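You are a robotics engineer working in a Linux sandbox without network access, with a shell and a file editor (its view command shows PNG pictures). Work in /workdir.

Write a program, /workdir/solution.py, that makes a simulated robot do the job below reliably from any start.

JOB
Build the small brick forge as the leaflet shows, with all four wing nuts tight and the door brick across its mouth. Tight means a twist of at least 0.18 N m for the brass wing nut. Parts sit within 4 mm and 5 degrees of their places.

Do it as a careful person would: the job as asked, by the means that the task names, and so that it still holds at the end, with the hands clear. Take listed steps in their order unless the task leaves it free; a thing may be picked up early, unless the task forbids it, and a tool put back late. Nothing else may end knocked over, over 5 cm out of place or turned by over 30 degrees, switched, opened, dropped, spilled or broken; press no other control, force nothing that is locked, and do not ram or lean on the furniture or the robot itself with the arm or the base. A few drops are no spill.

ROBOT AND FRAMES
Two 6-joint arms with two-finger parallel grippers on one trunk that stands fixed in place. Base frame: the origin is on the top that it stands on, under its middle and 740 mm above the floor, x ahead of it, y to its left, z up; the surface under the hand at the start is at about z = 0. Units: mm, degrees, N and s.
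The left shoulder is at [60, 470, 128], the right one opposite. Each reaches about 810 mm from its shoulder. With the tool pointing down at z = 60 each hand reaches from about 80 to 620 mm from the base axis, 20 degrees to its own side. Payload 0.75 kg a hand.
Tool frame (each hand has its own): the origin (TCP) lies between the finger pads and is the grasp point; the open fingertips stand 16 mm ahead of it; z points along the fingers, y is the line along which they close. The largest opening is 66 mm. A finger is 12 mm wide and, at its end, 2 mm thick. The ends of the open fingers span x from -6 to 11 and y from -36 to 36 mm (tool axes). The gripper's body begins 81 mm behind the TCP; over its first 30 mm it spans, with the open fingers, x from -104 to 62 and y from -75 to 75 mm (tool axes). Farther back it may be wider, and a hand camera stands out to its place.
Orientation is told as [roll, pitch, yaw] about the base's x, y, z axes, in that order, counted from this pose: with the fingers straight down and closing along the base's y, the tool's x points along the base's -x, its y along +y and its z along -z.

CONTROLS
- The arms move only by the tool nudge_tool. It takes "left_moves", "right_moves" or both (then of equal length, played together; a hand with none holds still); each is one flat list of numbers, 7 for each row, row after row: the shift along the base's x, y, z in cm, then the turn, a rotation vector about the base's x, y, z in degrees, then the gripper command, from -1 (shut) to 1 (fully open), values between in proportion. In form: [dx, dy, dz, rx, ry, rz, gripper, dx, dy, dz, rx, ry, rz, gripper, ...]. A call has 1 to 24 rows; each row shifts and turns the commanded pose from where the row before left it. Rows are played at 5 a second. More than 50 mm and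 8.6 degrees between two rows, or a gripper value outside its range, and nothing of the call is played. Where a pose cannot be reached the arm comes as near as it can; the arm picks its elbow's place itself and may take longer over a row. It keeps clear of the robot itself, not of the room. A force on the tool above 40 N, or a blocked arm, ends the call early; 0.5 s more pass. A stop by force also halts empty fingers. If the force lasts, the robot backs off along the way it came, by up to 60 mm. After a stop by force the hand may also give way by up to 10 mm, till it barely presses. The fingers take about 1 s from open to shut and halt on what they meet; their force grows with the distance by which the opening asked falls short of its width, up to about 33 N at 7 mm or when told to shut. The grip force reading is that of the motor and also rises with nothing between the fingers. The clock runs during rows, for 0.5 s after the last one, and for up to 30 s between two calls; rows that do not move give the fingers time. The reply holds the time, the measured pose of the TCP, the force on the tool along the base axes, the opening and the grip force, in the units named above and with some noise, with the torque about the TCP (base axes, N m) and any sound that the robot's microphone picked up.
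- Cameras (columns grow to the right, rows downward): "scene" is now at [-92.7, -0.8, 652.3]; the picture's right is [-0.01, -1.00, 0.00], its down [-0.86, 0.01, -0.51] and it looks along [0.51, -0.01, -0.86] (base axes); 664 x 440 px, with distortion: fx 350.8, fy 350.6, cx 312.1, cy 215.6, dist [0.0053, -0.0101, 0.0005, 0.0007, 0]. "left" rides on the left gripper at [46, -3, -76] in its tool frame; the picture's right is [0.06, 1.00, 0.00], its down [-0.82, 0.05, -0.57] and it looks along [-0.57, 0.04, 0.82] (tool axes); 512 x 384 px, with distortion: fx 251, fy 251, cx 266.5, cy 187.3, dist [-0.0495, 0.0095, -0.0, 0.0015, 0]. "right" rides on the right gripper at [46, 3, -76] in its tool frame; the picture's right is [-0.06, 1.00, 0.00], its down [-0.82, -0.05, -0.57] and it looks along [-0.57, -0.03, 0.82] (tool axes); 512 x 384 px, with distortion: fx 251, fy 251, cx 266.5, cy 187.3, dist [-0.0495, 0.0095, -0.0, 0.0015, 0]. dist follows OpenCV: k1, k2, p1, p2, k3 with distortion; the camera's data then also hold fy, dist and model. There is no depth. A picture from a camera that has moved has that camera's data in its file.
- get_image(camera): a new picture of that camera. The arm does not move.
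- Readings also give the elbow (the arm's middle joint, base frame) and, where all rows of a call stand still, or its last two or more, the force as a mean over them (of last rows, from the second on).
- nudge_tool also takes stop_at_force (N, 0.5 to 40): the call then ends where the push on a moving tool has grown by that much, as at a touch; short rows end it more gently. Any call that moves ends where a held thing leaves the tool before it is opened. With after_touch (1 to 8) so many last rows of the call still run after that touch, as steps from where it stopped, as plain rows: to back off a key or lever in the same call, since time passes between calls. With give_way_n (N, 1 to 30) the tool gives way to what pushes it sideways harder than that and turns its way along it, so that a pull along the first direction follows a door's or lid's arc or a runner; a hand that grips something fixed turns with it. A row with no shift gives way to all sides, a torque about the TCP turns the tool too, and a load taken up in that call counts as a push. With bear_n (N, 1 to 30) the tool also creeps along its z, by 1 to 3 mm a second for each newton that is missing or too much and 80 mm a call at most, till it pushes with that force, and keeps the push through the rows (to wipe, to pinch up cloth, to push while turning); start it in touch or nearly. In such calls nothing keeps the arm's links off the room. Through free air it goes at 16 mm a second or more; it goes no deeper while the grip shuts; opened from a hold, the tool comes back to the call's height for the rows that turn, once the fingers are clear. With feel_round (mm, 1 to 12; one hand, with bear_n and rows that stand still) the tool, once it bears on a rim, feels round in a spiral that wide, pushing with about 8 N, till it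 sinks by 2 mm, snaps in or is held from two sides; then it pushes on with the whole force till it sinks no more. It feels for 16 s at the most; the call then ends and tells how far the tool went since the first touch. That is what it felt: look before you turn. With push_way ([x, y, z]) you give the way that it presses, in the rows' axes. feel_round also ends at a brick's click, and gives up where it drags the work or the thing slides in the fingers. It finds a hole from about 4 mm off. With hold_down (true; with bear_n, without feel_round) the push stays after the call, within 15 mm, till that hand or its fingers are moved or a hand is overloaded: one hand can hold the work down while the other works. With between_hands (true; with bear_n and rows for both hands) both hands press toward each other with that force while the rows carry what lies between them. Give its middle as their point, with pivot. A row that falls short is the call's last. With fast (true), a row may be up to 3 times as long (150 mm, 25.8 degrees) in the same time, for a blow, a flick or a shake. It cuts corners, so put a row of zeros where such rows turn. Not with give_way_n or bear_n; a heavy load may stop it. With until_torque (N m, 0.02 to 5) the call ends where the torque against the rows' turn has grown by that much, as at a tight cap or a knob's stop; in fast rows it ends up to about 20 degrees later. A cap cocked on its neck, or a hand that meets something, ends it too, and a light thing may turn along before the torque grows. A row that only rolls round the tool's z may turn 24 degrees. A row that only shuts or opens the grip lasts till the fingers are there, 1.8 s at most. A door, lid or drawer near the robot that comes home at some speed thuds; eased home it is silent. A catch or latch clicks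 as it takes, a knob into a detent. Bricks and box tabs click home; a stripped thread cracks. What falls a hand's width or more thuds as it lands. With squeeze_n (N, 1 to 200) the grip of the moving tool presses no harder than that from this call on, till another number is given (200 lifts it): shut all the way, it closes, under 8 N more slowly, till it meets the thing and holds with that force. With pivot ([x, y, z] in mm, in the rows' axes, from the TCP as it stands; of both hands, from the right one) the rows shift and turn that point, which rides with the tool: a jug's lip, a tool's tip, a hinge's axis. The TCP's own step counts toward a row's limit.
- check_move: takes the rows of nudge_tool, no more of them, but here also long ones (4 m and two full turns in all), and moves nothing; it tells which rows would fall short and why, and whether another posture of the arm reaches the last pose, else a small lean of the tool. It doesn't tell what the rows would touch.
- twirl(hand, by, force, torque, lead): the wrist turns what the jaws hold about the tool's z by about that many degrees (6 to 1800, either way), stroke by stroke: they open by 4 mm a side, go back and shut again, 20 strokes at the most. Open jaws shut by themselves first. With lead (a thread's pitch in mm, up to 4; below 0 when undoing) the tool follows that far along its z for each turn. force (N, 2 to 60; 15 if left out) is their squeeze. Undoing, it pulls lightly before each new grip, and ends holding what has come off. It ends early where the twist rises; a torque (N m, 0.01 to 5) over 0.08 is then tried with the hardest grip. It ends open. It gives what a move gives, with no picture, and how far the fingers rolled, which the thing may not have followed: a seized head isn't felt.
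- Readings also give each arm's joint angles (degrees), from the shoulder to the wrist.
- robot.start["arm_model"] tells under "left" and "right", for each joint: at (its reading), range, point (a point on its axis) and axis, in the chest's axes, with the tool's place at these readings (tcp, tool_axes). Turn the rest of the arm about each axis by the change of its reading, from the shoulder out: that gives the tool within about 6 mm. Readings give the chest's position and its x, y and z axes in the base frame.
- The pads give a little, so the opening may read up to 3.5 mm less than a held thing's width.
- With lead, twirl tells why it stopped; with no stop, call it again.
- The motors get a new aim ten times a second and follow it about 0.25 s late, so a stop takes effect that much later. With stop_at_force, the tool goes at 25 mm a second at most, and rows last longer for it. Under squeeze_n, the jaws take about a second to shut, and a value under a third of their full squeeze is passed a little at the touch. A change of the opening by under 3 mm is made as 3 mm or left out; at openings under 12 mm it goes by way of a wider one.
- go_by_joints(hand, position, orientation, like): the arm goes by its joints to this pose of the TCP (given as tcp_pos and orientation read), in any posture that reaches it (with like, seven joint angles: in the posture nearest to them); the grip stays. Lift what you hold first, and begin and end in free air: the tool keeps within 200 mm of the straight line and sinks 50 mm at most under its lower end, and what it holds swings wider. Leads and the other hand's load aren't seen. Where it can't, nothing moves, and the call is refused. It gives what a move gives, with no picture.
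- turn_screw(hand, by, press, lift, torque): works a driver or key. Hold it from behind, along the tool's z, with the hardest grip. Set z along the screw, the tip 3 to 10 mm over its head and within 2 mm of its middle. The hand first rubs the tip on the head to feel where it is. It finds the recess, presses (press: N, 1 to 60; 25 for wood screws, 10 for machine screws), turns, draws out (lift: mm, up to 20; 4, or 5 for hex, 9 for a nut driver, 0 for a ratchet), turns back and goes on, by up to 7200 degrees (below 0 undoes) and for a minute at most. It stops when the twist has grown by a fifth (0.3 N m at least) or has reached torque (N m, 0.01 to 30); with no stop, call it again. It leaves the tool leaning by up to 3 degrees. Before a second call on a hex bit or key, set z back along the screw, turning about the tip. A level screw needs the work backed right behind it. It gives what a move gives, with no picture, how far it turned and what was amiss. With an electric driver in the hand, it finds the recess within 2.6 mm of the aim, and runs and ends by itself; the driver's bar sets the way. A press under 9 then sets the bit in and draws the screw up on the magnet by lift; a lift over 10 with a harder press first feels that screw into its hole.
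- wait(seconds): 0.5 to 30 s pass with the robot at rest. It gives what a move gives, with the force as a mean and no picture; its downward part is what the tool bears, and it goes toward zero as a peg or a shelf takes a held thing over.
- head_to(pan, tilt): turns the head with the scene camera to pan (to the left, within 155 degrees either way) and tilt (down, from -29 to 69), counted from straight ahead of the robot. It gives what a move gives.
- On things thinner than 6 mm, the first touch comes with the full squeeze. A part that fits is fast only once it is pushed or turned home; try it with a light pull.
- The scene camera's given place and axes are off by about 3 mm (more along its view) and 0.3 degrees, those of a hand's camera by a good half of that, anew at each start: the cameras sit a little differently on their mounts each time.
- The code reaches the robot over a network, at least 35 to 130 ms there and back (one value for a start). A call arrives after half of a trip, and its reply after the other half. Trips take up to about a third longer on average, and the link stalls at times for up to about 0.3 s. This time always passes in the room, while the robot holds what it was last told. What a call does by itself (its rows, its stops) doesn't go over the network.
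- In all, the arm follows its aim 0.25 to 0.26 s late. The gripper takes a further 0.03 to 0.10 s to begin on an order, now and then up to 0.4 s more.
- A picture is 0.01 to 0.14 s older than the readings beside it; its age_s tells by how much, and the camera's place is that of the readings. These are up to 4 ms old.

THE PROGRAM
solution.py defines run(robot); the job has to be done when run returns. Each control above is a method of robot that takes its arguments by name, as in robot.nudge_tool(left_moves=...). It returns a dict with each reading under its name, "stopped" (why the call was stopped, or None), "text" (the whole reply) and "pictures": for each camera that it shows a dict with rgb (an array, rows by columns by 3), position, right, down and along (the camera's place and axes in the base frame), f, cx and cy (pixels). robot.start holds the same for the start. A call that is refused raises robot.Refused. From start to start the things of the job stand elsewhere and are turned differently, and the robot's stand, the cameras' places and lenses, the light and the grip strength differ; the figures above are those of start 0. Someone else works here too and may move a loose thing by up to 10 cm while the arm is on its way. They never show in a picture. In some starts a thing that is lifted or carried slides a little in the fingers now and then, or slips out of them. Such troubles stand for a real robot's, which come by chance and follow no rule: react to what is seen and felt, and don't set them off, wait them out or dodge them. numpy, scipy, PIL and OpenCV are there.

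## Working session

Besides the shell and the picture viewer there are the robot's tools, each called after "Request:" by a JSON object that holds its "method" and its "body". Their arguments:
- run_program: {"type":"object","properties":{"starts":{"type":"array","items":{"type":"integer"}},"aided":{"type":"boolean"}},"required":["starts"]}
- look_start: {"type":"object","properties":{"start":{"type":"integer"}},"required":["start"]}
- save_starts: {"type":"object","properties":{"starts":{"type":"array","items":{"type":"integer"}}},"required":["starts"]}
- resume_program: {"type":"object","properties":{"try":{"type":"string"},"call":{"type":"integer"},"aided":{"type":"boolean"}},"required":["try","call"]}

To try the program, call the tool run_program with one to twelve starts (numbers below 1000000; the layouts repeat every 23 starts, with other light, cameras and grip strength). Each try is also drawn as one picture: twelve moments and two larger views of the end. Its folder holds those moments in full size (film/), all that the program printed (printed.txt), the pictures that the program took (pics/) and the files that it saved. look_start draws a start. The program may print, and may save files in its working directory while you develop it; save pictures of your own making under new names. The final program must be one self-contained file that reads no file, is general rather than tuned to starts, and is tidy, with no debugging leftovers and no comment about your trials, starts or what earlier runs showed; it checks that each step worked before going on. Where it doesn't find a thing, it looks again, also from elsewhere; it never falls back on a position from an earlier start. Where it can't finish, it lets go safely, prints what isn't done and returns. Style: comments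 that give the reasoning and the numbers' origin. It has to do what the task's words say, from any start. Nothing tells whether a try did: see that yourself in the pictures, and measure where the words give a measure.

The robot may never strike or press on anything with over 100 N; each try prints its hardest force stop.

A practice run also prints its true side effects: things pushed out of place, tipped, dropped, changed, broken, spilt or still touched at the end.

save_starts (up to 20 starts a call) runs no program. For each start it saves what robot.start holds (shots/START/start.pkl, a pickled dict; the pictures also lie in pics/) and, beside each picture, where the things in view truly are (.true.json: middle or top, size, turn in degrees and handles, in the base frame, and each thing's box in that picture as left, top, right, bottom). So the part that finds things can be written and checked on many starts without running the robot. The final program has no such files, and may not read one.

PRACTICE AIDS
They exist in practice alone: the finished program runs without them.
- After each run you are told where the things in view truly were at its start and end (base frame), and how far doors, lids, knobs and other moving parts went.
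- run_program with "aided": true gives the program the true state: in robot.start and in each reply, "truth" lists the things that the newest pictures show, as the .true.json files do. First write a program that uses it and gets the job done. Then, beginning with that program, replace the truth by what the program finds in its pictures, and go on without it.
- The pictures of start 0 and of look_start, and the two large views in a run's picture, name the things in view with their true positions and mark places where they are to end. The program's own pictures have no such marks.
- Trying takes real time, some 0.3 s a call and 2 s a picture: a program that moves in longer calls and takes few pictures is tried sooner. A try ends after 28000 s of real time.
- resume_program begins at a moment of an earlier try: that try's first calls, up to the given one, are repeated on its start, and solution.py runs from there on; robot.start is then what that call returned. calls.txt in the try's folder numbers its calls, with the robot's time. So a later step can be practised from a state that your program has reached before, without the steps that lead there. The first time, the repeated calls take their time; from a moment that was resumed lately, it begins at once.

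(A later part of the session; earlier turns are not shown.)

Request:
{"method": "run_program", "body": {"starts": [215,242,243,244,246,247,248,249,250,251,252,253], "aided": false}}

```text
start 215: the program ran to its end; ended at 1840 s after 1048 calls; force stops 0; side effects: none; picture: runs/042_start215/film.png
truly, at the start (base frame, mm): forge base middle [314.0, 60.0, 74.0], turned -90.0 degrees; wall brick middle [133.0, 71.0, 16.0], turned -153.0 degrees; wall brick middle [266.0, 301.0, 16.0], turned -90.0 degrees; wall brick middle [283.0, 377.0, 16.0], turned -86.0 degrees; wall brick middle [259.0, 537.0, 16.0], turned 173.0 degrees; short brick middle [275.0, 212.0, 16.0], turned 37.0 degrees; roof brick middle [498.0, -124.0, 16.0], turned 106.0 degrees; clamp strap middle [368.0, -297.0, 15.0], turned 0.0 degrees; short brick middle [586.0, 385.0, 16.0], turned 155.0 degrees; roof brick middle [222.0, -130.0, 16.0], turned -122.0 degrees; clamp strap middle [368.0, -353.0, 15.0], turned 0.0 degrees; burner brick middle [389.0, -155.0, 28.0], turned -89.0 degrees; gas burner middle [622.0, 461.0, 74.0], turned -139.0 degrees; door brick middle [445.0, 274.0, 37.0], turned 105.0 degrees; brass wing nut middle [514.0, -363.0, 5.0], turned -84.0 degrees; brass wing nut middle [303.0, -437.0, 5.0], turned -9.0 degrees
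truly, at the end (base frame, mm): forge base middle [314.0, 60.0, 74.0], turned -90.0 degrees; wall brick middle [335.0, 2.0, 54.0], turned -90.0 degrees; wall brick middle [334.0, 119.0, 54.0], turned 90.0 degrees; wall brick middle [335.0, 119.0, 86.0], turned -90.0 degrees; wall brick middle [335.0, 0.0, 86.0], turned -90.0 degrees; roof brick middle [387.0, 61.0, 118.0], turned 90.0 degrees; clamp strap middle [386.0, 61.0, 136.0], turned 89.0 degrees; roof brick middle [284.0, 60.0, 118.0], turned -90.0 degrees; clamp strap middle [285.0, 60.0, 136.0], turned 90.0 degrees; burner brick middle [336.0, 59.0, 130.0], turned -90.0 degrees; gas burner middle [337.0, 59.0, 181.0], turned 161.0 degrees; door brick middle [240.0, 60.0, 75.0], turned 90.0 degrees; brass wing nut middle [386.0, 1.0, 148.0], turned -54.0 degrees; brass wing nut middle [284.0, 1.0, 148.0], turned -167.0 degrees; brass wing nut middle [284.0, 119.0, 148.0], turned 133.0 degrees; brass wing nut middle [386.0, 119.0, 148.0], turned 90.0 degrees
The forge is built and its wing nuts are tight.

start 242: the program ran to its end; ended at 1962 s after 1089 calls; force stops 0; side effects: none; picture: runs/042_start242/film.png
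truly, at the start (base frame, mm): forge base middle [323.0, -132.0, 74.0], turned -85.0 degrees; wall brick middle [184.0, 40.0, 16.0], turned -84.0 degrees; wall brick middle [251.0, 122.0, 16.0], turned -79.0 degrees; wall brick middle [77.0, 234.0, 16.0], turned 31.0 degrees; wall brick middle [182.0, 309.0, 16.0], turned 171.0 degrees; short brick middle [385.0, 58.0, 16.0], turned -85.0 degrees; roof brick middle [316.0, -292.0, 16.0], turned -180.0 degrees; clamp strap middle [301.0, -387.0, 15.0], turned 9.0 degrees; short brick middle [627.0, 214.0, 16.0], turned -62.0 degrees; roof brick middle [135.0, -161.0, 16.0], turned -69.0 degrees; clamp strap middle [310.0, -442.0, 15.0], turned 9.0 degrees; burner brick middle [440.0, -430.0, 28.0], turned 96.0 degrees; gas burner middle [359.0, 368.0, 74.0], turned 23.0 degrees; door brick middle [504.0, 18.0, 37.0], turned -60.0 degrees; brass wing nut middle [489.0, -189.0, 5.0], turned 100.0 degrees; brass wing nut middle [231.0, -545.0, 5.0], turned -156.0 degrees
truly, at the end (base frame, mm): forge base middle [323.0, -133.0, 74.0], turned -85.0 degrees; wall brick middle [339.0, -72.0, 54.0], turned 95.0 degrees; wall brick middle [350.0, -190.0, 54.0], turned -84.0 degrees; wall brick middle [339.0, -71.0, 86.0], turned -84.0 degrees; wall brick middle [351.0, -188.0, 86.0], turned -84.0 degrees; roof brick middle [396.0, -126.0, 118.0], turned -84.0 degrees; clamp strap middle [395.0, -125.0, 136.0], turned 95.0 degrees; roof brick middle [294.0, -135.0, 118.0], turned 96.0 degrees; clamp strap middle [293.0, -135.0, 136.0], turned -85.0 degrees; burner brick middle [345.0, -131.0, 130.0], turned -85.0 degrees; gas burner middle [345.0, -131.0, 181.0], turned 56.0 degrees; door brick middle [250.0, -141.0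, 75.0], turned -85.0 degrees; brass wing nut middle [401.0, -184.0, 148.0], turned -4.0 degrees; brass wing nut middle [299.0, -194.0, 148.0], turned 175.0 degrees; brass wing nut middle [389.0, -67.0, 148.0], turned 9.0 degrees; brass wing nut middle [288.0, -77.0, 148.0], turned -159.0 degrees
The forge is built and its wing nuts are tight.

start 243: the program ran to its end; ended at 1919 s after 1039 calls; force stops 0; side effects: none; picture: runs/042_start243/film.png
truly, at the start (base frame, mm): forge base middle [295.0, -20.0, 74.0], turned -89.0 degrees; wall brick middle [275.0, 115.0, 16.0], turned -89.0 degrees; wall brick middle [74.0, 140.0, 16.0], turned 92.0 degrees; wall brick middle [184.0, 251.0, 16.0], turned -100.0 degrees; wall brick middle [304.0, 400.0, 16.0], turned -134.0 degrees; short brick middle [325.0, 219.0, 16.0], turned -34.0 degrees; roof brick middle [48.0, -210.0, 16.0], turned -20.0 degrees; clamp strap middle [278.0, -409.0, 15.0], turned 15.0 degrees; short brick middle [527.0, 316.0, 16.0], turned 61.0 degrees; roof brick middle [229.0, -226.0, 16.0], turned -80.0 degrees; clamp strap middle [293.0, -463.0, 15.0], turned 15.0 degrees; burner brick middle [457.0, -228.0, 28.0], turned -5.0 degrees; gas burner middle [448.0, 287.0, 74.0], turned -45.0 degrees; door brick middle [452.0, 165.0, 37.0], turned 126.0 degrees; brass wing nut middle [440.0, -75.0, 5.0], turned 99.0 degrees; brass wing nut middle [272.0, -568.0, 5.0], turned -10.0 degrees
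truly, at the end (base frame, mm): forge base middle [295.0, -20.0, 74.0], turned -89.0 degrees; wall brick middle [316.0, 40.0, 54.0], turned 91.0 degrees; wall brick middle [318.0, -79.0, 54.0], turned -89.0 degrees; wall brick middle [316.0, 39.0, 86.0], turned 91.0 degrees; wall brick middle [318.0, -79.0, 86.0], turned 91.0 degrees; roof brick middle [265.0, -21.0, 118.0], turned -89.0 degrees; clamp strap middle [367.0, -19.0, 136.0], turned 91.0 degrees; roof brick middle [368.0, -19.0, 118.0], turned 91.0 degrees; clamp strap middle [266.0, -21.0, 136.0], turned 90.0 degrees; burner brick middle [318.0, -19.0, 130.0], turned 91.0 degrees; gas burner middle [319.0, -19.0, 181.0], turned -86.0 degrees; door brick middle [223.0, -23.0, 75.0], turned -89.0 degrees; brass wing nut middle [367.0, 40.0, 148.0], turned 140.0 degrees; brass wing nut middle [265.0, 39.0, 148.0], turned 166.0 degrees; brass wing nut middle [369.0, -78.0, 148.0], turned -179.0 degrees; brass wing nut middle [267.0, -79.0, 148.0], turned 179.0 degrees
The forge is built and its wing nuts are tight.

start 244: the program ran to its end; ended at 2020 s after 1118 calls; force stops 0; side effects: none; picture: runs/042_start244/film.png
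truly, at the start (base frame, mm): forge base middle [342.0, 23.0, 74.0], turned -88.0 degrees; wall brick middle [336.0, 157.0, 16.0], turned -89.0 degrees; wall brick middle [256.0, 259.0, 16.0], turned -102.0 degrees; wall brick middle [599.0, 340.0, 16.0], turned -124.0 degrees; wall brick middle [217.0, 351.0, 16.0], turned 108.0 degrees; short brick middle [486.0, 202.0, 16.0], turned 97.0 degrees; roof brick middle [146.0, -129.0, 16.0], turned -79.0 degrees; clamp strap middle [354.0, -332.0, 15.0], turned 7.0 degrees; short brick middle [288.0, 509.0, 16.0], turned -8.0 degrees; roof brick middle [541.0, -305.0, 16.0], turned -106.0 degrees; clamp strap middle [361.0, -388.0, 15.0], turned 7.0 degrees; burner brick middle [322.0, -198.0, 28.0], turned -143.0 degrees; gas burner middle [515.0, 497.0, 74.0], turned 132.0 degrees; door brick middle [514.0, 57.0, 37.0], turned -96.0 degrees; brass wing nut middle [384.0, -480.0, 5.0], turned -138.0 degrees; brass wing nut middle [44.0, -270.0, 5.0], turned -81.0 degrees
truly, at the end (base frame, mm): forge base middle [342.0, 23.0, 74.0], turned -88.0 degrees; wall brick middle [365.0, -35.0, 54.0], turned 92.0 degrees; wall brick middle [362.0, 82.0, 54.0], turned 92.0 degrees; wall brick middle [365.0, -34.0, 86.0], turned -87.0 degrees; wall brick middle [360.0, 83.0, 86.0], turned 92.0 degrees; roof brick middle [414.0, 26.0, 118.0], turned -89.0 degrees; clamp strap middle [414.0, 26.0, 136.0], turned -89.0 degrees; roof brick middle [312.0, 21.0, 118.0], turned -88.0 degrees; clamp strap middle [312.0, 21.0, 136.0], turned 91.0 degrees; burner brick middle [364.0, 24.0, 130.0], turned 92.0 degrees; gas burner middle [365.0, 25.0, 181.0], turned -147.0 degrees; door brick middle [268.0, 21.0, 75.0], turned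 -88.0 degrees; brass wing nut middle [315.0, -37.0, 148.0], turned 19.0 degrees; brass wing nut middle [310.0, 81.0, 148.0], turned -37.0 degrees; brass wing nut middle [412.0, 85.0, 148.0], turned -40.0 degrees; brass wing nut middle [416.0, -33.0, 148.0], turned 113.0 degrees
The forge is built and its wing nuts are tight.

start 246: the program ran to its end; ended at 1992 s after 1084 calls; force stops 0; side effects: none; picture: runs/042_start246/film.png
truly, at the start (base frame, mm): forge base middle [304.0, -133.0, 74.0], turned -89.0 degrees; wall brick middle [98.0, -141.0, 16.0], turned -166.0 degrees; wall brick middle [486.0, -18.0, 16.0], turned -168.0 degrees; wall brick middle [206.0, 168.0, 16.0], turned -89.0 degrees; wall brick middle [214.0, 283.0, 16.0], turned -96.0 degrees; short brick middle [506.0, 297.0, 16.0], turned 73.0 degrees; roof brick middle [303.0, -342.0, 16.0], turned 101.0 degrees; clamp strap middle [290.0, -465.0, 15.0], turned -7.0 degrees; short brick middle [418.0, 430.0, 16.0], turned 166.0 degrees; roof brick middle [491.0, -255.0, 16.0], turned 105.0 degrees; clamp strap middle [283.0, -521.0, 15.0], turned -7.0 degrees; burner brick middle [468.0, -477.0, 28.0], turned 134.0 degrees; gas burner middle [340.0, 316.0, 74.0], turned -5.0 degrees; door brick middle [486.0, 191.0, 37.0], turned 170.0 degrees; brass wing nut middle [108.0, -281.0, 5.0], turned 39.0 degrees; brass wing nut middle [217.0, -300.0, 5.0], turned 13.0 degrees
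truly, at the end (base frame, mm): forge base middle [304.0, -133.0, 74.0], turned -89.0 degrees; wall brick middle [326.0, -191.0, 54.0], turned -89.0 degrees; wall brick middle [325.0, -74.0, 54.0], turned 91.0 degrees; wall brick middle [324.0, -74.0, 86.0], turned 91.0 degrees; wall brick middle [326.0, -192.0, 86.0], turned -90.0 degrees; roof brick middle [275.0, -134.0, 118.0], turned -89.0 degrees; clamp strap middle [377.0, -131.0, 136.0], turned 90.0 degrees; roof brick middle [377.0, -133.0, 118.0], turned 91.0 degrees; clamp strap middle [275.0, -133.0, 136.0], turned -90.0 degrees; burner brick middle [325.0, -134.0, 130.0], turned 91.0 degrees; gas burner middle [325.0, -134.0, 181.0], turned -118.0 degrees; door brick middle [231.0, -136.0, 75.0], turned 91.0 degrees; brass wing nut middle [274.0, -75.0, 148.0], turned 3.0 degrees; brass wing nut middle [275.0, -193.0, 148.0], turned 1.0 degrees; brass wing nut middle [376.0, -73.0, 148.0], turned 1.0 degrees; brass wing nut middle [377.0, -191.0, 148.0], turned -26.0 degrees
The forge is built and its wing nuts are tight.

start 247: the program ran to its end; ended at 1834 s after 1073 calls; force stops 0; side effects: none; picture: runs/042_start247/film.png
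truly, at the start (base frame, mm): forge base middle [311.0, -64.0, 74.0], turned -90.0 degrees; wall brick middle [129.0, 74.0, 16.0], turned -28.0 degrees; wall brick middle [240.0, 164.0, 16.0], turned 16.0 degrees; wall brick middle [351.0, 382.0, 16.0], turned -2.0 degrees; wall brick middle [216.0, 373.0, 16.0], turned -55.0 degrees; short brick middle [339.0, 188.0, 16.0], turned -128.0 degrees; roof brick middle [83.0, -134.0, 16.0], turned -123.0 degrees; clamp strap middle [291.0, -433.0, 15.0], turned 10.0 degrees; short brick middle [557.0, 236.0, 16.0], turned 139.0 degrees; roof brick middle [257.0, -290.0, 16.0], turned 63.0 degrees; clamp strap middle [301.0, -488.0, 15.0], turned 10.0 degrees; burner brick middle [435.0, -371.0, 28.0], turned 88.0 degrees; gas burner middle [447.0, 243.0, 74.0], turned -74.0 degrees; door brick middle [462.0, 120.0, 37.0], turned -42.0 degrees; brass wing nut middle [514.0, -328.0, 5.0], turned 86.0 degrees; brass wing nut middle [507.0, -107.0, 5.0], turned -69.0 degrees
truly, at the end (base frame, mm): forge base middle [311.0, -64.0, 74.0], turned -90.0 degrees; wall brick middle [332.0, -124.0, 54.0], turned -90.0 degrees; wall brick middle [332.0, -4.0, 54.0], turned 90.0 degrees; wall brick middle [333.0, -5.0, 86.0], turned 90.0 degrees; wall brick middle [331.0, -123.0, 86.0], turned 89.0 degrees; roof brick middle [281.0, -65.0, 118.0], turned 89.0 degrees; clamp strap middle [383.0, -64.0, 136.0], turned 89.0 degrees; roof brick middle [383.0, -65.0, 118.0], turned 89.0 degrees; clamp strap middle [281.0, -64.0, 136.0], turned -91.0 degrees; burner brick middle [332.0, -64.0, 130.0], turned 90.0 degrees; gas burner middle [333.0, -64.0, 181.0], turned -69.0 degrees; door brick middle [237.0, -65.0, 75.0],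 turned 89.0 degrees; brass wing nut middle [282.0, -5.0, 148.0], turned 13.0 degrees; brass wing nut middle [384.0, -6.0, 148.0], turned 6.0 degrees; brass wing nut middle [383.0, -124.0, 148.0], turned -8.0 degrees; brass wing nut middle [281.0, -123.0, 148.0], turned -42.0 degrees
The forge is built and its wing nuts are tight.

start 248: the program ran to its end; ended at 2063 s after 1127 calls; force stops 0; side effects: none; picture: runs/042_start248/film.png
truly, at the start (base frame, mm): forge base middle [309.0, -113.0, 74.0], turned -86.0 degrees; wall brick middle [178.0, 50.0, 16.0], turned -84.0 degrees; wall brick middle [426.0, 95.0, 16.0], turned -89.0 degrees; wall brick middle [269.0, 195.0, 16.0], turned -82.0 degrees; wall brick middle [338.0, 344.0, 16.0], turned -15.0 degrees; short brick middle [150.0, 311.0, 16.0], turned 66.0 degrees; roof brick middle [109.0, -131.0, 16.0], turned 71.0 degrees; clamp strap middle [277.0, -494.0, 15.0], turned 11.0 degrees; short brick middle [526.0, 327.0, 16.0], turned -13.0 degrees; roof brick middle [538.0, -415.0, 16.0], turned -109.0 degrees; clamp strap middle [288.0, -549.0, 15.0], turned 11.0 degrees; burner brick middle [333.0, -328.0, 28.0], turned 107.0 degrees; gas burner middle [465.0, 13.0, 74.0], turned -86.0 degrees; door brick middle [494.0, -123.0, 37.0], turned -49.0 degrees; brass wing nut middle [294.0, -652.0, 5.0], turned -32.0 degrees; brass wing nut middle [416.0, -320.0, 5.0], turned -170.0 degrees
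truly, at the end (base frame, mm): forge base middle [310.0, -113.0, 74.0], turned -86.0 degrees; wall brick middle [336.0, -169.0, 54.0], turned -86.0 degrees; wall brick middle [326.0, -52.0, 54.0], turned -86.0 degrees; wall brick middle [327.0, -53.0, 86.0], turned 94.0 degrees; wall brick middle [335.0, -169.0, 86.0], turned -86.0 degrees; roof brick middle [381.0, -108.0, 118.0], turned 94.0 degrees; clamp strap middle [382.0, -108.0, 136.0], turned -87.0 degrees; roof brick middle [281.0, -115.0, 118.0], turned 94.0 degrees; clamp strap middle [279.0, -115.0, 136.0], turned -86.0 degrees; burner brick middle [332.0, -111.0, 130.0], turned 94.0 degrees; gas burner middle [331.0, -111.0, 181.0], turned -170.0 degrees; door brick middle [236.0, -119.0, 75.0], turned -86.0 degrees; brass wing nut middle [284.0, -173.0, 148.0], turned 155.0 degrees; brass wing nut middle [386.0, -166.0, 148.0], turned -173.0 degrees; brass wing nut middle [378.0, -49.0, 148.0], turned -4.0 degrees; brass wing nut middle [276.0, -56.0, 148.0], turned -159.0 degrees
The forge is built and its wing nuts are tight.

start 249: the program ran to its end; ended at 1938 s after 1118 calls; force stops 0; side effects: none; picture: runs/042_start249/film.png
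truly, at the start (base frame, mm): forge base middle [320.0, -114.0, 74.0], turned -91.0 degrees; wall brick middle [311.0, 52.0, 16.0], turned -87.0 degrees; wall brick middle [227.0, 132.0, 16.0], turned -76.0 degrees; wall brick middle [150.0, 214.0, 16.0], turned 99.0 degrees; wall brick middle [293.0, 300.0, 16.0], turned -74.0 degrees; short brick middle [398.0, 457.0, 16.0], turned -155.0 degrees; roof brick middle [153.0, -240.0, 16.0], turned -81.0 degrees; clamp strap middle [256.0, -443.0, 15.0], turned 14.0 degrees; short brick middle [511.0, -8.0, 16.0], turned 82.0 degrees; roof brick middle [359.0, -316.0, 16.0], turned -109.0 degrees; clamp strap middle [270.0, -497.0, 15.0], turned 14.0 degrees; burner brick middle [507.0, -276.0, 28.0], turned -110.0 degrees; gas burner middle [402.0, 138.0, 74.0], turned -168.0 degrees; door brick middle [571.0, 230.0, 37.0], turned -138.0 degrees; brass wing nut middle [428.0, -573.0, 5.0], turned -148.0 degrees; brass wing nut middle [606.0, -353.0, 5.0], turned -89.0 degrees
truly, at the end (base frame, mm): forge base middle [320.0, -114.0, 74.0], turned -91.0 degrees; wall brick middle [342.0, -56.0, 54.0], turned 89.0 degrees; wall brick middle [341.0, -172.0, 54.0], turned 90.0 degrees; wall brick middle [341.0, -54.0, 86.0], turned 89.0 degrees; wall brick middle [339.0, -173.0, 86.0], turned -91.0 degrees; roof brick middle [291.0, -114.0, 118.0], turned -91.0 degrees; clamp strap middle [392.0, -114.0, 136.0], turned -92.0 degrees; roof brick middle [392.0, -115.0, 118.0], turned -91.0 degrees; clamp strap middle [290.0, -112.0, 136.0], turned 88.0 degrees; burner brick middle [341.0, -116.0, 130.0], turned -91.0 degrees; gas burner middle [342.0, -116.0, 181.0], turned 97.0 degrees; door brick middle [247.0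, -113.0, 75.0], turned -91.0 degrees; brass wing nut middle [289.0, -172.0, 148.0], turned 16.0 degrees; brass wing nut middle [393.0, -56.0, 148.0], turned -39.0 degrees; brass wing nut middle [391.0, -174.0, 148.0], turned 164.0 degrees; brass wing nut middle [291.0, -54.0, 148.0], turned -2.0 degrees
The forge is built and its wing nuts are tight.

start 250: the program ran to its end; ended at 1860 s after 1066 calls; force stops 0; side effects: none; picture: runs/042_start250/film.png
truly, at the start (base frame, mm): forge base middle [313.0, -90.0, 74.0], turned -90.0 degrees; wall brick middle [116.0, -2.0, 16.0], turned -176.0 degrees; wall brick middle [294.0, 181.0, 16.0], turned -70.0 degrees; wall brick middle [373.0, 85.0, 16.0], turned -90.0 degrees; wall brick middle [346.0, 423.0, 16.0], turned -115.0 degrees; short brick middle [489.0, -50.0, 16.0], turned -155.0 degrees; roof brick middle [48.0, -172.0, 16.0], turned 143.0 degrees; clamp strap middle [371.0, -445.0, 15.0], turned 2.0 degrees; short brick middle [197.0, 73.0, 16.0], turned 70.0 degrees; roof brick middle [320.0, -294.0, 16.0], turned 96.0 degrees; clamp strap middle [372.0, -501.0, 15.0], turned 2.0 degrees; burner brick middle [447.0, -317.0, 28.0], turned -179.0 degrees; gas burner middle [480.0, 215.0, 74.0], turned 63.0 degrees; door brick middle [563.0, 251.0, 37.0], turned 66.0 degrees; brass wing nut middle [244.0, -435.0, 5.0], turned 156.0 degrees; brass wing nut middle [388.0, -563.0, 5.0], turned 83.0 degrees
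truly, at the end (base frame, mm): forge base middle [313.0, -90.0, 74.0], turned -90.0 degrees; wall brick middle [334.0, -150.0, 54.0], turned -90.0 degrees; wall brick middle [334.0, -31.0, 86.0], turned -90.0 degrees; wall brick middle [334.0, -32.0, 54.0], turned 90.0 degrees; wall brick middle [335.0, -150.0, 86.0], turned 90.0 degrees; roof brick middle [285.0, -90.0, 118.0], turned 90.0 degrees; clamp strap middle [385.0, -89.0, 136.0], turned -90.0 degrees; roof brick middle [386.0, -90.0, 118.0], turned 90.0 degrees; clamp strap middle [284.0, -89.0, 136.0], turned 89.0 degrees; burner brick middle [336.0, -90.0, 130.0], turned -91.0 degrees; gas burner middle [335.0, -90.0, 181.0], turned 73.0 degrees; door brick middle [241.0, -90.0, 75.0], turned 91.0 degrees; brass wing nut middle [284.0, -31.0, 148.0], turned -163.0 degrees; brass wing nut middle [284.0, -149.0, 148.0], turned -51.0 degrees; brass wing nut middle [386.0, -31.0, 148.0], turned 110.0 degrees; brass wing nut middle [386.0, -149.0, 148.0], turned -14.0 degrees
The forge is built and its wing nuts are tight.

start 251: the program ran to its end; ended at 1760 s after 1004 calls; force stops 1, the hardest at 40 N; side effects: none; picture: runs/042_start251/film.png
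truly, at the start (base frame, mm): forge base middle [308.0, -95.0, 74.0], turned -84.0 degrees; wall brick middle [264.0, 62.0, 16.0], turned -93.0 degrees; wall brick middle [100.0, -119.0, 16.0], turned 40.0 degrees; wall brick middle [303.0, 171.0, 16.0], turned 79.0 degrees; wall brick middle [271.0, 290.0, 16.0], turned 48.0 degrees; short brick middle [112.0, 112.0, 16.0], turned 152.0 degrees; roof brick middle [86.0, -279.0, 16.0], turned -43.0 degrees; clamp strap middle [262.0, -429.0, 15.0], turned 2.0 degrees; short brick middle [500.0, -178.0, 16.0], turned -118.0 degrees; roof brick middle [247.0, -309.0, 16.0], turned -66.0 degrees; clamp strap middle [263.0, -485.0, 15.0], turned 2.0 degrees; burner brick middle [380.0, -303.0, 28.0], turned -91.0 degrees; gas burner middle [636.0, 250.0, 74.0], turned 131.0 degrees; door brick middle [654.0, 177.0, 37.0], turned -180.0 degrees; brass wing nut middle [609.0, -343.0, 5.0], turned -88.0 degrees; brass wing nut middle [456.0, -501.0, 5.0], turned -38.0 degrees
truly, at the end (base frame, mm): forge base middle [308.0, -95.0, 74.0], turned -84.0 degrees; wall brick middle [323.0, -35.0, 54.0], turned 96.0 degrees; wall brick middle [336.0, -151.0, 54.0], turned 95.0 degrees; wall brick middle [324.0, -35.0, 86.0], turned 96.0 degrees; wall brick middle [336.0, -151.0, 86.0], turned -84.0 degrees; roof brick middle [278.0, -97.0, 118.0], turned -84.0 degrees; clamp strap middle [379.0, -88.0, 136.0], turned -84.0 degrees; roof brick middle [379.0, -88.0, 118.0], turned 96.0 degrees; clamp strap middle [279.0, -97.0, 136.0], turned 95.0 degrees; burner brick middle [329.0, -94.0, 130.0], turned -84.0 degrees; gas burner middle [328.0, -94.0, 181.0], turned 71.0 degrees; door brick middle [235.0, -101.0,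 75.0], turned -84.0 degrees; brass wing nut middle [374.0, -29.0, 148.0], turned -101.0 degrees; brass wing nut middle [273.0, -40.0, 148.0], turned -157.0 degrees; brass wing nut middle [285.0, -157.0, 148.0], turned 4.0 degrees; brass wing nut middle [386.0, -147.0, 148.0], turned -36.0 degrees
The forge is built and its wing nuts are tight.

start 252: the program ran to its end; ended at 2020 s after 1130 calls; force stops 0; side effects: none; picture: runs/042_start252/film.png
truly, at the start (base frame, mm): forge base middle [313.0, -90.0, 74.0], turned -90.0 degrees; wall brick middle [246.0, 61.0, 16.0], turned -104.0 degrees; wall brick middle [226.0, 151.0, 16.0], turned -86.0 degrees; wall brick middle [323.0, 210.0, 16.0], turned -91.0 degrees; wall brick middle [253.0, 273.0, 16.0], turned -96.0 degrees; short brick middle [209.0, 405.0, 16.0], turned 83.0 degrees; roof brick middle [222.0, -364.0, 16.0], turned 156.0 degrees; clamp strap middle [346.0, -455.0, 15.0], turned 1.0 degrees; short brick middle [401.0, 74.0, 16.0], turned 136.0 degrees; roof brick middle [142.0, -162.0, 16.0], turned 101.0 degrees; clamp strap middle [348.0, -511.0, 15.0], turned 1.0 degrees; burner brick middle [458.0, -325.0, 28.0], turned -25.0 degrees; gas burner middle [487.0, 144.0, 74.0], turned -88.0 degrees; door brick middle [495.0, -155.0, 37.0], turned 77.0 degrees; brass wing nut middle [598.0, -383.0, 5.0], turned 34.0 degrees; brass wing nut middle [628.0, -447.0, 5.0], turned 64.0 degrees
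truly, at the end (base frame, mm): forge base middle [313.0, -90.0, 74.0], turned -90.0 degrees; wall brick middle [335.0, -32.0, 54.0], turned -90.0 degrees; wall brick middle [335.0, -149.0, 54.0], turned -90.0 degrees; wall brick middle [334.0, -31.0, 86.0], turned -90.0 degrees; wall brick middle [335.0, -149.0, 86.0], turned -90.0 degrees; roof brick middle [283.0, -91.0, 118.0], turned -90.0 degrees; clamp strap middle [385.0, -90.0, 136.0], turned 90.0 degrees; roof brick middle [385.0, -90.0, 118.0], turned 90.0 degrees; clamp strap middle [284.0, -89.0, 136.0], turned -91.0 degrees; burner brick middle [334.0, -91.0, 130.0], turned -90.0 degrees; gas burner middle [334.0, -92.0, 181.0], turned 136.0 degrees; door brick middle [240.0, -89.0, 75.0], turned 91.0 degrees; brass wing nut middle [284.0, -31.0, 148.0], turned 22.0 degrees; brass wing nut middle [284.0, -149.0, 148.0], turned 13.0 degrees; brass wing nut middle [386.0, -31.0, 148.0], turned -49.0 degrees; brass wing nut middle [386.0, -149.0, 148.0], turned -6.0 degrees
The forge is built and its wing nuts are tight.

start 253: the program ran to its end; ended at 1842 s after 985 calls; force stops 0; side effects: none; picture: runs/042_start253/film.png
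truly, at the start (base frame, mm): forge base middle [196.0, -31.0, 74.0], turned -88.0 degrees; wall brick middle [240.0, 113.0, 16.0], turned -97.0 degrees; wall brick middle [260.0, 189.0, 16.0], turned -88.0 degrees; wall brick middle [319.0, 255.0, 16.0], turned -85.0 degrees; wall brick middle [265.0, 444.0, 16.0], turned -4.0 degrees; short brick middle [526.0, 230.0, 16.0], turned -132.0 degrees; roof brick middle [180.0, -246.0, 16.0], turned -89.0 degrees; clamp strap middle [234.0, -445.0, 15.0], turned 32.0 degrees; short brick middle [391.0, -128.0, 16.0], turned 66.0 degrees; roof brick middle [320.0, -291.0, 16.0], turned -85.0 degrees; clamp strap middle [264.0, -493.0, 15.0], turned 32.0 degrees; burner brick middle [429.0, -271.0, 28.0], turned -82.0 degrees; gas burner middle [202.0, 317.0, 74.0], turned -74.0 degrees; door brick middle [359.0, 24.0, 37.0], turned -97.0 degrees; brass wing nut middle [248.0, -334.0, 5.0], turned 109.0 degrees; brass wing nut middle [519.0, -554.0, 5.0], turned 168.0 degrees
truly, at the end (base frame, mm): forge base middle [196.0, -31.0, 74.0], turned -88.0 degrees; wall brick middle [215.0, 28.0, 54.0], turned -88.0 degrees; wall brick middle [219.0, -90.0, 54.0], turned -88.0 degrees; wall brick middle [215.0, 29.0, 86.0], turned -87.0 degrees; wall brick middle [221.0, -90.0, 86.0], turned -88.0 degrees; roof brick middle [268.0, -29.0, 118.0], turned -88.0 degrees; clamp strap middle [268.0, -29.0, 136.0], turned -88.0 degrees; roof brick middle [166.0, -33.0, 118.0], turned 92.0 degrees; clamp strap middle [166.0, -33.0, 136.0], turned 92.0 degrees; burner brick middle [218.0, -31.0, 130.0], turned -88.0 degrees; gas burner middle [218.0, -31.0, 181.0], turned -99.0 degrees; door brick middle [122.0, -37.0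, 75.0], turned 92.0 degrees; brass wing nut middle [266.0, 31.0, 148.0], turned 113.0 degrees; brass wing nut middle [169.0, -91.0, 148.0], turned 32.0 degrees; brass wing nut middle [164.0, 27.0, 148.0], turned -179.0 degrees; brass wing nut middle [271.0, -87.0, 148.0], turned -29.0 degrees
The forge is built and its wing nuts are tight.
```

```bash
cd /workdir && cat dev/rep.py && cat dev/shorts.py && ls runs/042_start215 && ls tmp/*.txt 2>/dev/null | tail
```

```text
#!/usr/bin/env python3
"""offsets from an end report typed as: start | base x y yaw | kind x y z yaw ; ..."""
import sys,numpy as np
PL={'w':[(0,y,z,0) for y in (59,-59) for z in (54,86)],'r':[(x,0,118,90) for x in (51,-51)],'c':[(x,0,136.5,90) for x in (51,-51)],
 'n':[(x,y,148,None) for x in (51,-51) for y in (59,-59)],'b':[(0,0,130,90)],'g':[(0,0,181.5,None)],'d':[(-95,0,75,90)]}
for line in open(sys.argv[1]):
    if not line.strip(): continue
    s,b,rest=line.split('|');bx,by,byaw=map(float,b.split())
    y=np.radians(byaw+90);R=np.array([[np.cos(y),-np.sin(y)],[np.sin(y),np.cos(y)]]);o=np.array([bx,by])+R[:,0]*21.5
    out=[];used=set()
    for it in rest.split(';'):
        k,*v=it.split();v=list(map(float,v))
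        l=np.r_[(np.array(v[:2])-o)@R,v[2]]
        i=min(range(len(PL[k])),key=lambda i:np.linalg.norm(l-PL[k][i][:3]));used.add((k,i))
        a=0 if k in 'ng' else (v[3]-byaw+90)%180-90
        out.append((np.linalg.norm(l-PL[k][i][:3]),abs(a),k))
    print(s,'places filled',len(used),'of 15; worst %.1f mm (%s), %.0f deg'%(max(out)[0],max(out)[2],max(o[1] for o in out)))
#!/usr/bin/env python3
"""montage of the hand's look at the upper short brick after it was let go"""
import sys,glob,json,numpy as np
from PIL import Image,ImageDraw
pre=sys.argv[1];rows=[l.split('|') for l in open(sys.argv[2]) if l.strip()]
W,H=426,320
M=Image.new('RGB',(W*3,H*((len(rows)+2)//3)))
for i,(s,b,_) in enumerate(rows):
    bx,by,byaw=map(float,b.split());y=np.radians(byaw+90);ex=np.array([np.cos(y),np.sin(y)]);p=np.array([bx,by])+ex*(21.5+58)
    got=[]
    for f in sorted(glob.glob(f'runs/{pre}_start{s}/pics/*_[lr]*.json'),key=lambda f:int(f.split('/')[-1].split('_')[0])):
        c=json.load(open(f));R=np.array([c['right'],c['down'],c['along']]).T
        sg=1 if 'left' in f else -1
        Rt=np.array([[.06*sg,1,0],[-.82,.05*sg,-.57],[-.57,.04*sg,.82]]).T
        tcp=np.array(c['position'])-R@Rt.T@np.array([46,-3*sg,-76])
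        if np.linalg.norm(tcp[:2]-p)<28 and 105<tcp[2]<152: got.append((f,tcp[2]))
    print(s,[(f.split('/')[-1][:-5],round(z)) for f,z in got])
    k=int(sys.argv[3]) if len(sys.argv)>3 else -1
    im=Image.open(got[k][0][:-4]+'png').resize((W,H),Image.LANCZOS);ImageDraw.Draw(im).text((4,4),s+' '+got[k][0].split('/')[-1],fill='yellow')
    M.paste(im,(i%3*W,i//3*H))
M.save('tmp/a.png')
calls.txt
film
film.png
pics
printed.txt
solution.py
tmp/n.txt
tmp/o1.txt
tmp/p0.txt
tmp/p1.txt
tmp/p2.txt
tmp/pa.txt
tmp/pb.txt
tmp/plan_a.txt
tmp/plan_b.txt
tmp/rep39.txt
```

```bash
cd /workdir && cat > tmp/rep42.txt <<'E'
215|314 60 -90|w 335 2 54 -90;w 334 119 54 90;w 335 119 86 -90;w 335 0 86 -90;r 387 61 118 90;c 386 61 136 89;r 284 60 118 -90;c 285 60 136 90;b 336 59 130 -90;g 337 59 181;d 240 60 75 90;n 386 1 148;n 284 1 148;n 284 119 148;n 386 119 148
242|323 -133 -85|w 339 -72 54 95;w 350 -190 54 -84;w 339 -71 86 -84;w 351 -188 86 -84;r 396 -126 118 -84;c 395 -125 136 95;r 294 -135 118 96;c 293 -135 136 -85;b 345 -131 130 -85;g 345 -131 181;d 250 -141 75 -85;n 401 -184 148;n 299 -194 148;n 389 -67 148;n 288 -77 148
243|295 -20 -89|w 316 40 54 91;w 318 -79 54 -89;w 316 39 86 91;w 318 -79 86 91;r 265 -21 118 -89;c 367 -19 136 91;r 368 -19 118 91;c 266 -21 136 90;b 318 -19 130 91;g 319 -19 181;d 223 -23 75 -89;n 367 40 148;n 265 39 148;n 369 -78 148;n 267 -79 148
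244|342 23 -88|w 365 -35 54 92;w 362 82 54 92;w 365 -34 86 -87;w 360 83 86 92;r 414 26 118 -89;c 414 26 136 -89;r 312 21 118 -88;c 312 21 136 91;b 364 24 130 92;g 365 25 181;d 268 21 75 -88;n 315 -37 148;n 310 81 148;n 412 85 148;n 416 -33 148
246|304 -133 -89|w 326 -191 54 -89;w 325 -74 54 91;w 324 -74 86 91;w 326 -192 86 -90;r 275 -134 118 -89;c 377 -131 136 90;r 377 -133 118 91;c 275 -133 136 -90;b 325 -134 130 91;g 325 -134 181;d 231 -136 75 91;n 274 -75 148;n 275 -193 148;n 376 -73 148;n 377 -191 148
247|311 -64 -90|w 332 -124 54 -90;w 332 -4 54 90;w 333 -5 86 90;w 331 -123 86 89;r 281 -65 118 89;c 383 -64 136 89;r 383 -65 118 89;c 281 -64 136 -91;b 332 -64 130 90;g 333 -64 181;d 237 -65 75 89;n 282 -5 148;n 384 -6 148;n 383 -124 148;n 281 -123 148
248|310 -113 -86|w 336 -169 54 -86;w 326 -52 54 -86;w 327 -53 86 94;w 335 -169 86 -86;r 381 -108 118 94;c 382 -108 136 -87;r 281 -115 118 94;c 279 -115 136 -86;b 332 -111 130 94;g 331 -111 181;d 236 -119 75 -86;n 284 -173 148;n 386 -166 148;n 378 -49 148;n 276 -56 148
249|320 -114 -91|w 342 -56 54 89;w 341 -172 54 90;w 341 -54 86 89;w 339 -173 86 -91;r 291 -114 118 -91;c 392 -114 136 -92;r 392 -115 118 -91;c 290 -112 136 88;b 341 -116 130 -91;g 342 -116 181;d 247 -113 75 -91;n 289 -172 148;n 393 -56 148;n 391 -174 148;n 291 -54 148
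250|313 -90 -90|w 334 -150 54 -90;w 334 -31 86 -90;w 334 -32 54 90;w 335 -150 86 90;r 285 -90 118 90;c 385 -89 136 -90;r 386 -90 118 90;c 284 -89 136 89;b 336 -90 130 -91;g 335 -90 181;d 241 -90 75 91;n 284 -31 148;n 284 -149 148;n 386 -31 148;n 386 -149 148
251|308 -95 -84|w 323 -35 54 96;w 336 -151 54 95;w 324 -35 86 96;w 336 -151 86 -84;r 278 -97 118 -84;c 379 -88 136 -84;r 379 -88 118 96;c 279 -97 136 95;b 329 -94 130 -84;g 328 -94 181;d 235 -101 75 -84;n 374 -29 148;n 273 -40 148;n 285 -157 148;n 386 -147 148
252|313 -90 -90|w 335 -32 54 -90;w 335 -149 54 -90;w 334 -31 86 -90;w 335 -149 86 -90;r 283 -91 118 -90;c 385 -90 136 90;r 385 -90 118 90;c 284 -89 136 -91;b 334 -91 130 -90;g 334 -92 181;d 240 -89 75 91;n 284 -31 148;n 284 -149 148;n 386 -31 148;n 386 -149 148
253|196 -31 -88|w 215 28 54 -88;w 219 -90 54 -88;w 215 29 86 -87;w 221 -90 86 -88;r 268 -29 118 -88;c 268 -29 136 -88;r 166 -33 118 92;c 166 -33 136 92;b 218 -31 130 -88;g 218 -31 181;d 122 -37 75 92;n 266 31 148;n 169 -91 148;n 164 27 148;n 271 -87 148
E
python3 dev/rep.py tmp/rep42.txt; python3 dev/shorts.py 042 tmp/rep42.txt; for d in runs/042_start*; do echo $d $(cmp $d/solution.py solution.py && echo same) "$(cat $d/printed.txt | head -3)"; done; head -5 runs/042_start251/calls.txt | cut -c1-300; grep -n -i -E "force|stop" runs/042_start251/calls.txt | grep -v -i stop_at_force | head -10 | cut -c1-300
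```

```text
215 places filled 15 of 15; worst 1.9 mm (g), 1 deg
242 places filled 15 of 15; worst 2.4 mm (w), 1 deg
243 places filled 15 of 15; worst 2.6 mm (g), 1 deg
244 places filled 15 of 15; worst 2.0 mm (g), 1 deg
246 places filled 15 of 15; worst 1.8 mm (d), 1 deg
247 places filled 15 of 15; worst 1.5 mm (w), 1 deg
248 places filled 15 of 15; worst 1.7 mm (c), 1 deg
249 places filled 15 of 15; worst 2.1 mm (w), 1 deg
250 places filled 15 of 15; worst 1.5 mm (d), 1 deg
251 places filled 15 of 15; worst 1.9 mm (g), 1 deg
252 places filled 15 of 15; worst 2.1 mm (g), 1 deg
253 places filled 15 of 15; worst 3.5 mm (d), 1 deg
215 [('107_left', 117), ('109_left', 111), ('119_left', 123), ('217_left', 141), ('219_left', 125), ('238_left', 130)]
242 [('176_right', 114), ('178_right', 106), ('189_right', 118), ('316_right', 138), ('318_right', 130), ('327_right', 141)]
243 [('173_left', 112), ('184_left', 115), ('265_left', 140), ('267_left', 130), ('276_left', 139)]
244 [('138_left', 113), ('156_left', 111), ('225_left', 138), ('227_left', 131), ('235_left', 142)]
246 [('150_right', 118), ('152_right', 111), ('159_right', 122), ('308_right', 139), ('310_right', 131), ('319_right', 140)]
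247 [('130_right', 113), ('132_right', 112), ('145_right', 121), ('273_right', 136), ('275_right', 126), ('284_right', 139)]
248 [('161_right', 114), ('164_right', 105), ('174_right', 113), ('321_right', 133), ('323_right', 123), ('332_right', 133)]
249 [('171_right', 126), ('173_right', 113), ('182_right', 108), ('185_right', 112), ('199_right', 125), ('309_right', 141), ('311_right', 132), ('321_right', 145)]
250 [('135_right', 118), ('137_right', 119), ('147_right', 122), ('258_right', 137), ('260_right', 138), ('270_right', 147)]
251 [('119_right', 116), ('121_right', 109), ('135_right', 118), ('228_right', 138), ('230_right', 129), ('240_right', 139)]
252 [('154_right', 119), ('156_right', 112), ('169_right', 108), ('304_right', 132), ('306_right', 127), ('320_right', 133)]
253 [('111_right', 117), ('113_right', 107), ('122_right', 115), ('234_left', 132), ('236_left', 125), ('241_left', 121), ('245_left', 125), ('256_left', 138)]
runs/042_start215 same The forge is built and its wing nuts are tight.
runs/042_start242 same The forge is built and its wing nuts are tight.
runs/042_start243 same The forge is built and its wing nuts are tight.
runs/042_start244 same The forge is built and its wing nuts are tight.
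runs/042_start246 same The forge is built and its wing nuts are tight.
runs/042_start247 same The forge is built and its wing nuts are tight.
runs/042_start248 same The forge is built and its wing nuts are tight.
runs/042_start249 same The forge is built and its wing nuts are tight.
runs/042_start250 same The forge is built and its wing nuts are tight.
runs/042_start251 same The forge is built and its wing nuts are tight.
runs/042_start252 same The forge is built and its wing nuts are tight.
runs/042_start253 same The forge is built and its wing nuts are tight.
1 4.4 s nudge_tool
2 7.9 s nudge_tool
3 9.4 s head_to
4 9.4 s get_image
5 11.2 s head_to
```

View /workdir/runs/042_start251/film.png

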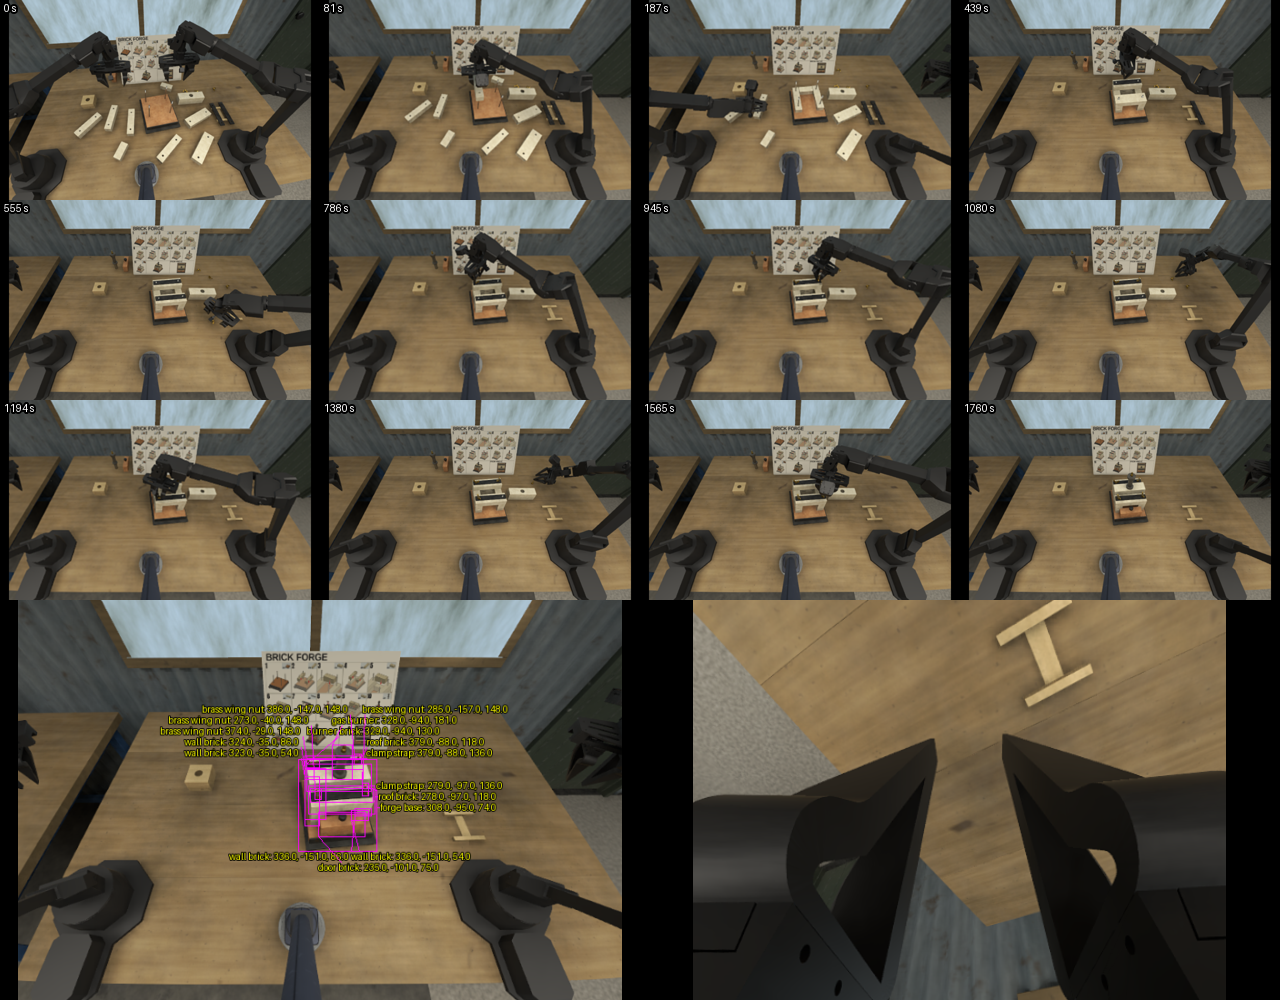

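View /workdir/tmp/a.png

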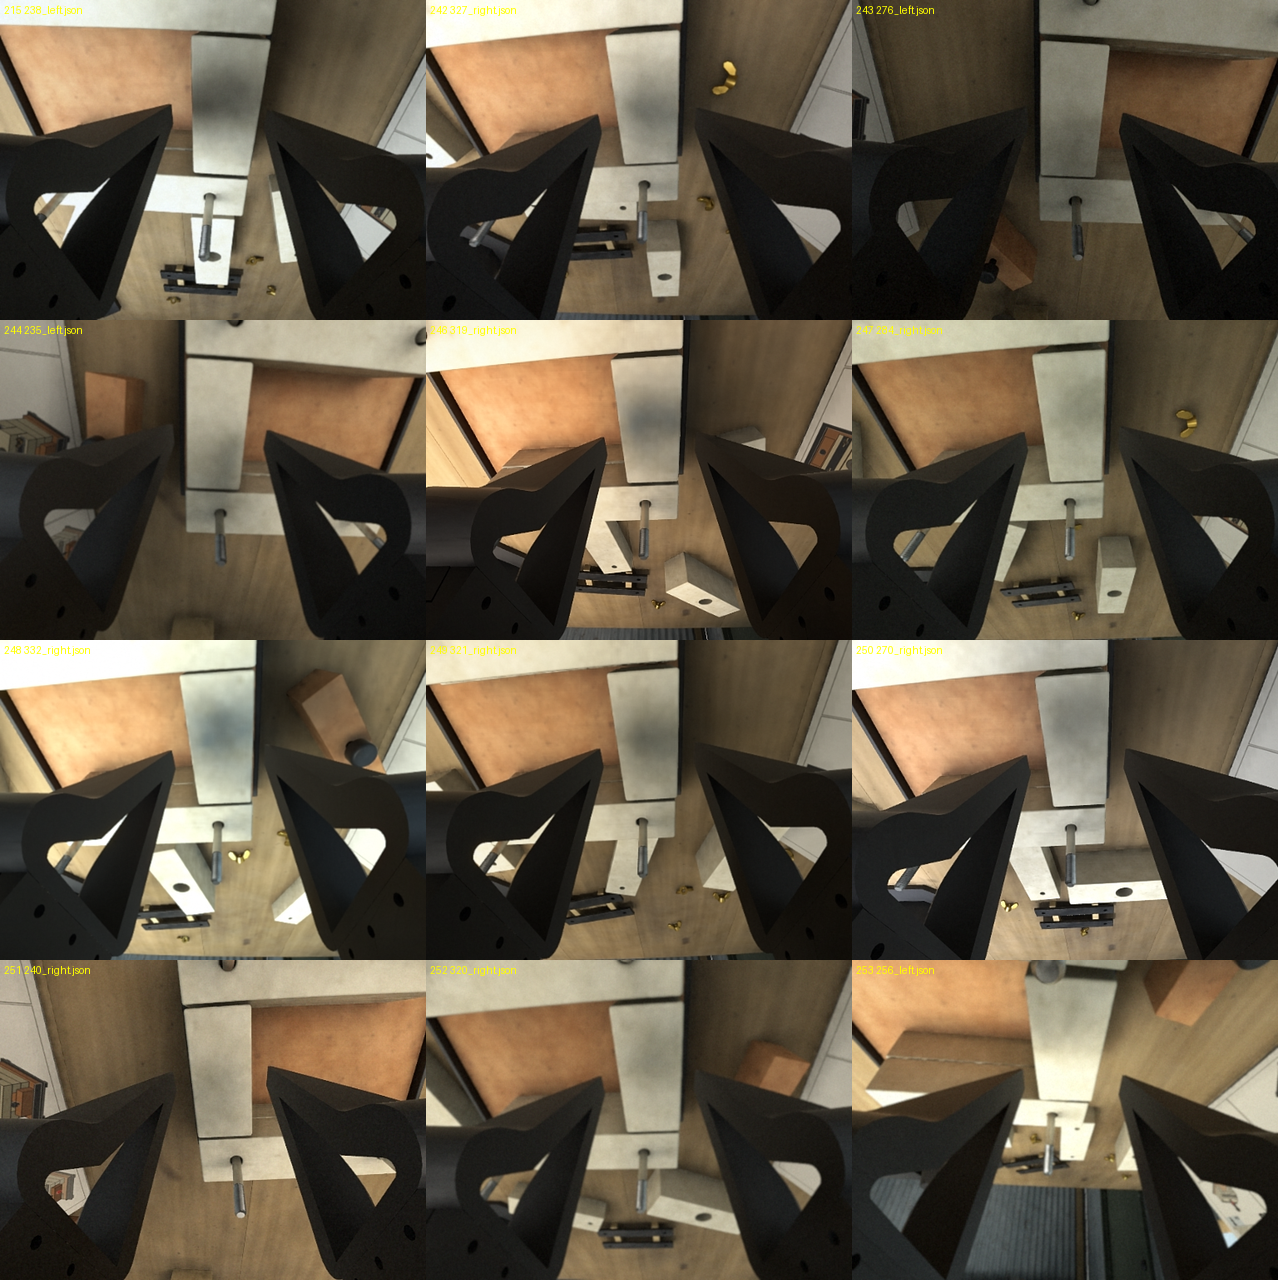

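```bash
cd /workdir && grep -n -E "open\(|np\.load|pickle|imwrite|imread|truth|FAULT|DEBUG|TODO|start [0-9]|trial|earlier run" solution.py | head -20; grep -n "^import\|^from" solution.py; grep -n "print(" solution.py; sed -n 1,45p solution.py; python3 -m pyflakes solution.py 2>&1 | head
```

```text
9:import collections
10:import contextlib
11:import functools
12:import itertools
13:import math
14:import types
16:import cv2
17:import numpy as np
18:from numpy.linalg import norm
19:from scipy.linalg import block_diag
20:from scipy.spatial.transform import Rotation
2521:                print(f"The {arm.side} hand could not be cleared: {trouble}.")
2523:        print("Not done: " + ", ".join(left) + "." if left else "The forge is built and its wing nuts are tight.")
2531:        print(f"Stopped: {trouble}.")
"""Builds the brick forge in the leaflet's order: walls, back, roof, straps, wing nuts, burner brick, burner, door.

The cameras give no depth and the arms' readings are some mm and degrees off. So every part has a model whose
edges are fitted to the pictures (World), which places the parts and calibrates the arms in one go. Grips and
paths are planned on those models (Planner), and each pick, placing and turn of a nut is looked at or felt
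before the next (Scout, Hands, Job). A step that goes wrong raises Trouble, and is planned anew from a fresh look.
"""

import collections
import contextlib
import functools
import itertools
import math
import types

import cv2
import numpy as np
from numpy.linalg import norm
from scipy.linalg import block_diag
from scipy.spatial.transform import Rotation


# ---------------------------------------------------------------------------
# Geometry. A pose is a 4x4 matrix; a twist is [shift (mm), rotation vector (rad)].
# ---------------------------------------------------------------------------

X, Y, Z = np.eye(3)
DEG = math.pi / 180


def rot(vec):
    return cv2.Rodrigues(np.asarray(vec, float))[0]


def rotvec(R):
    return Rotation.from_matrix(R).as_rotvec()


def pose(p=(0, 0, 0), R=None):
    T = np.eye(4)
    T[:3, 3] = p
    if R is not None:
        T[:3, :3] = R
    return T
python3.13: No module named pyflakes
```

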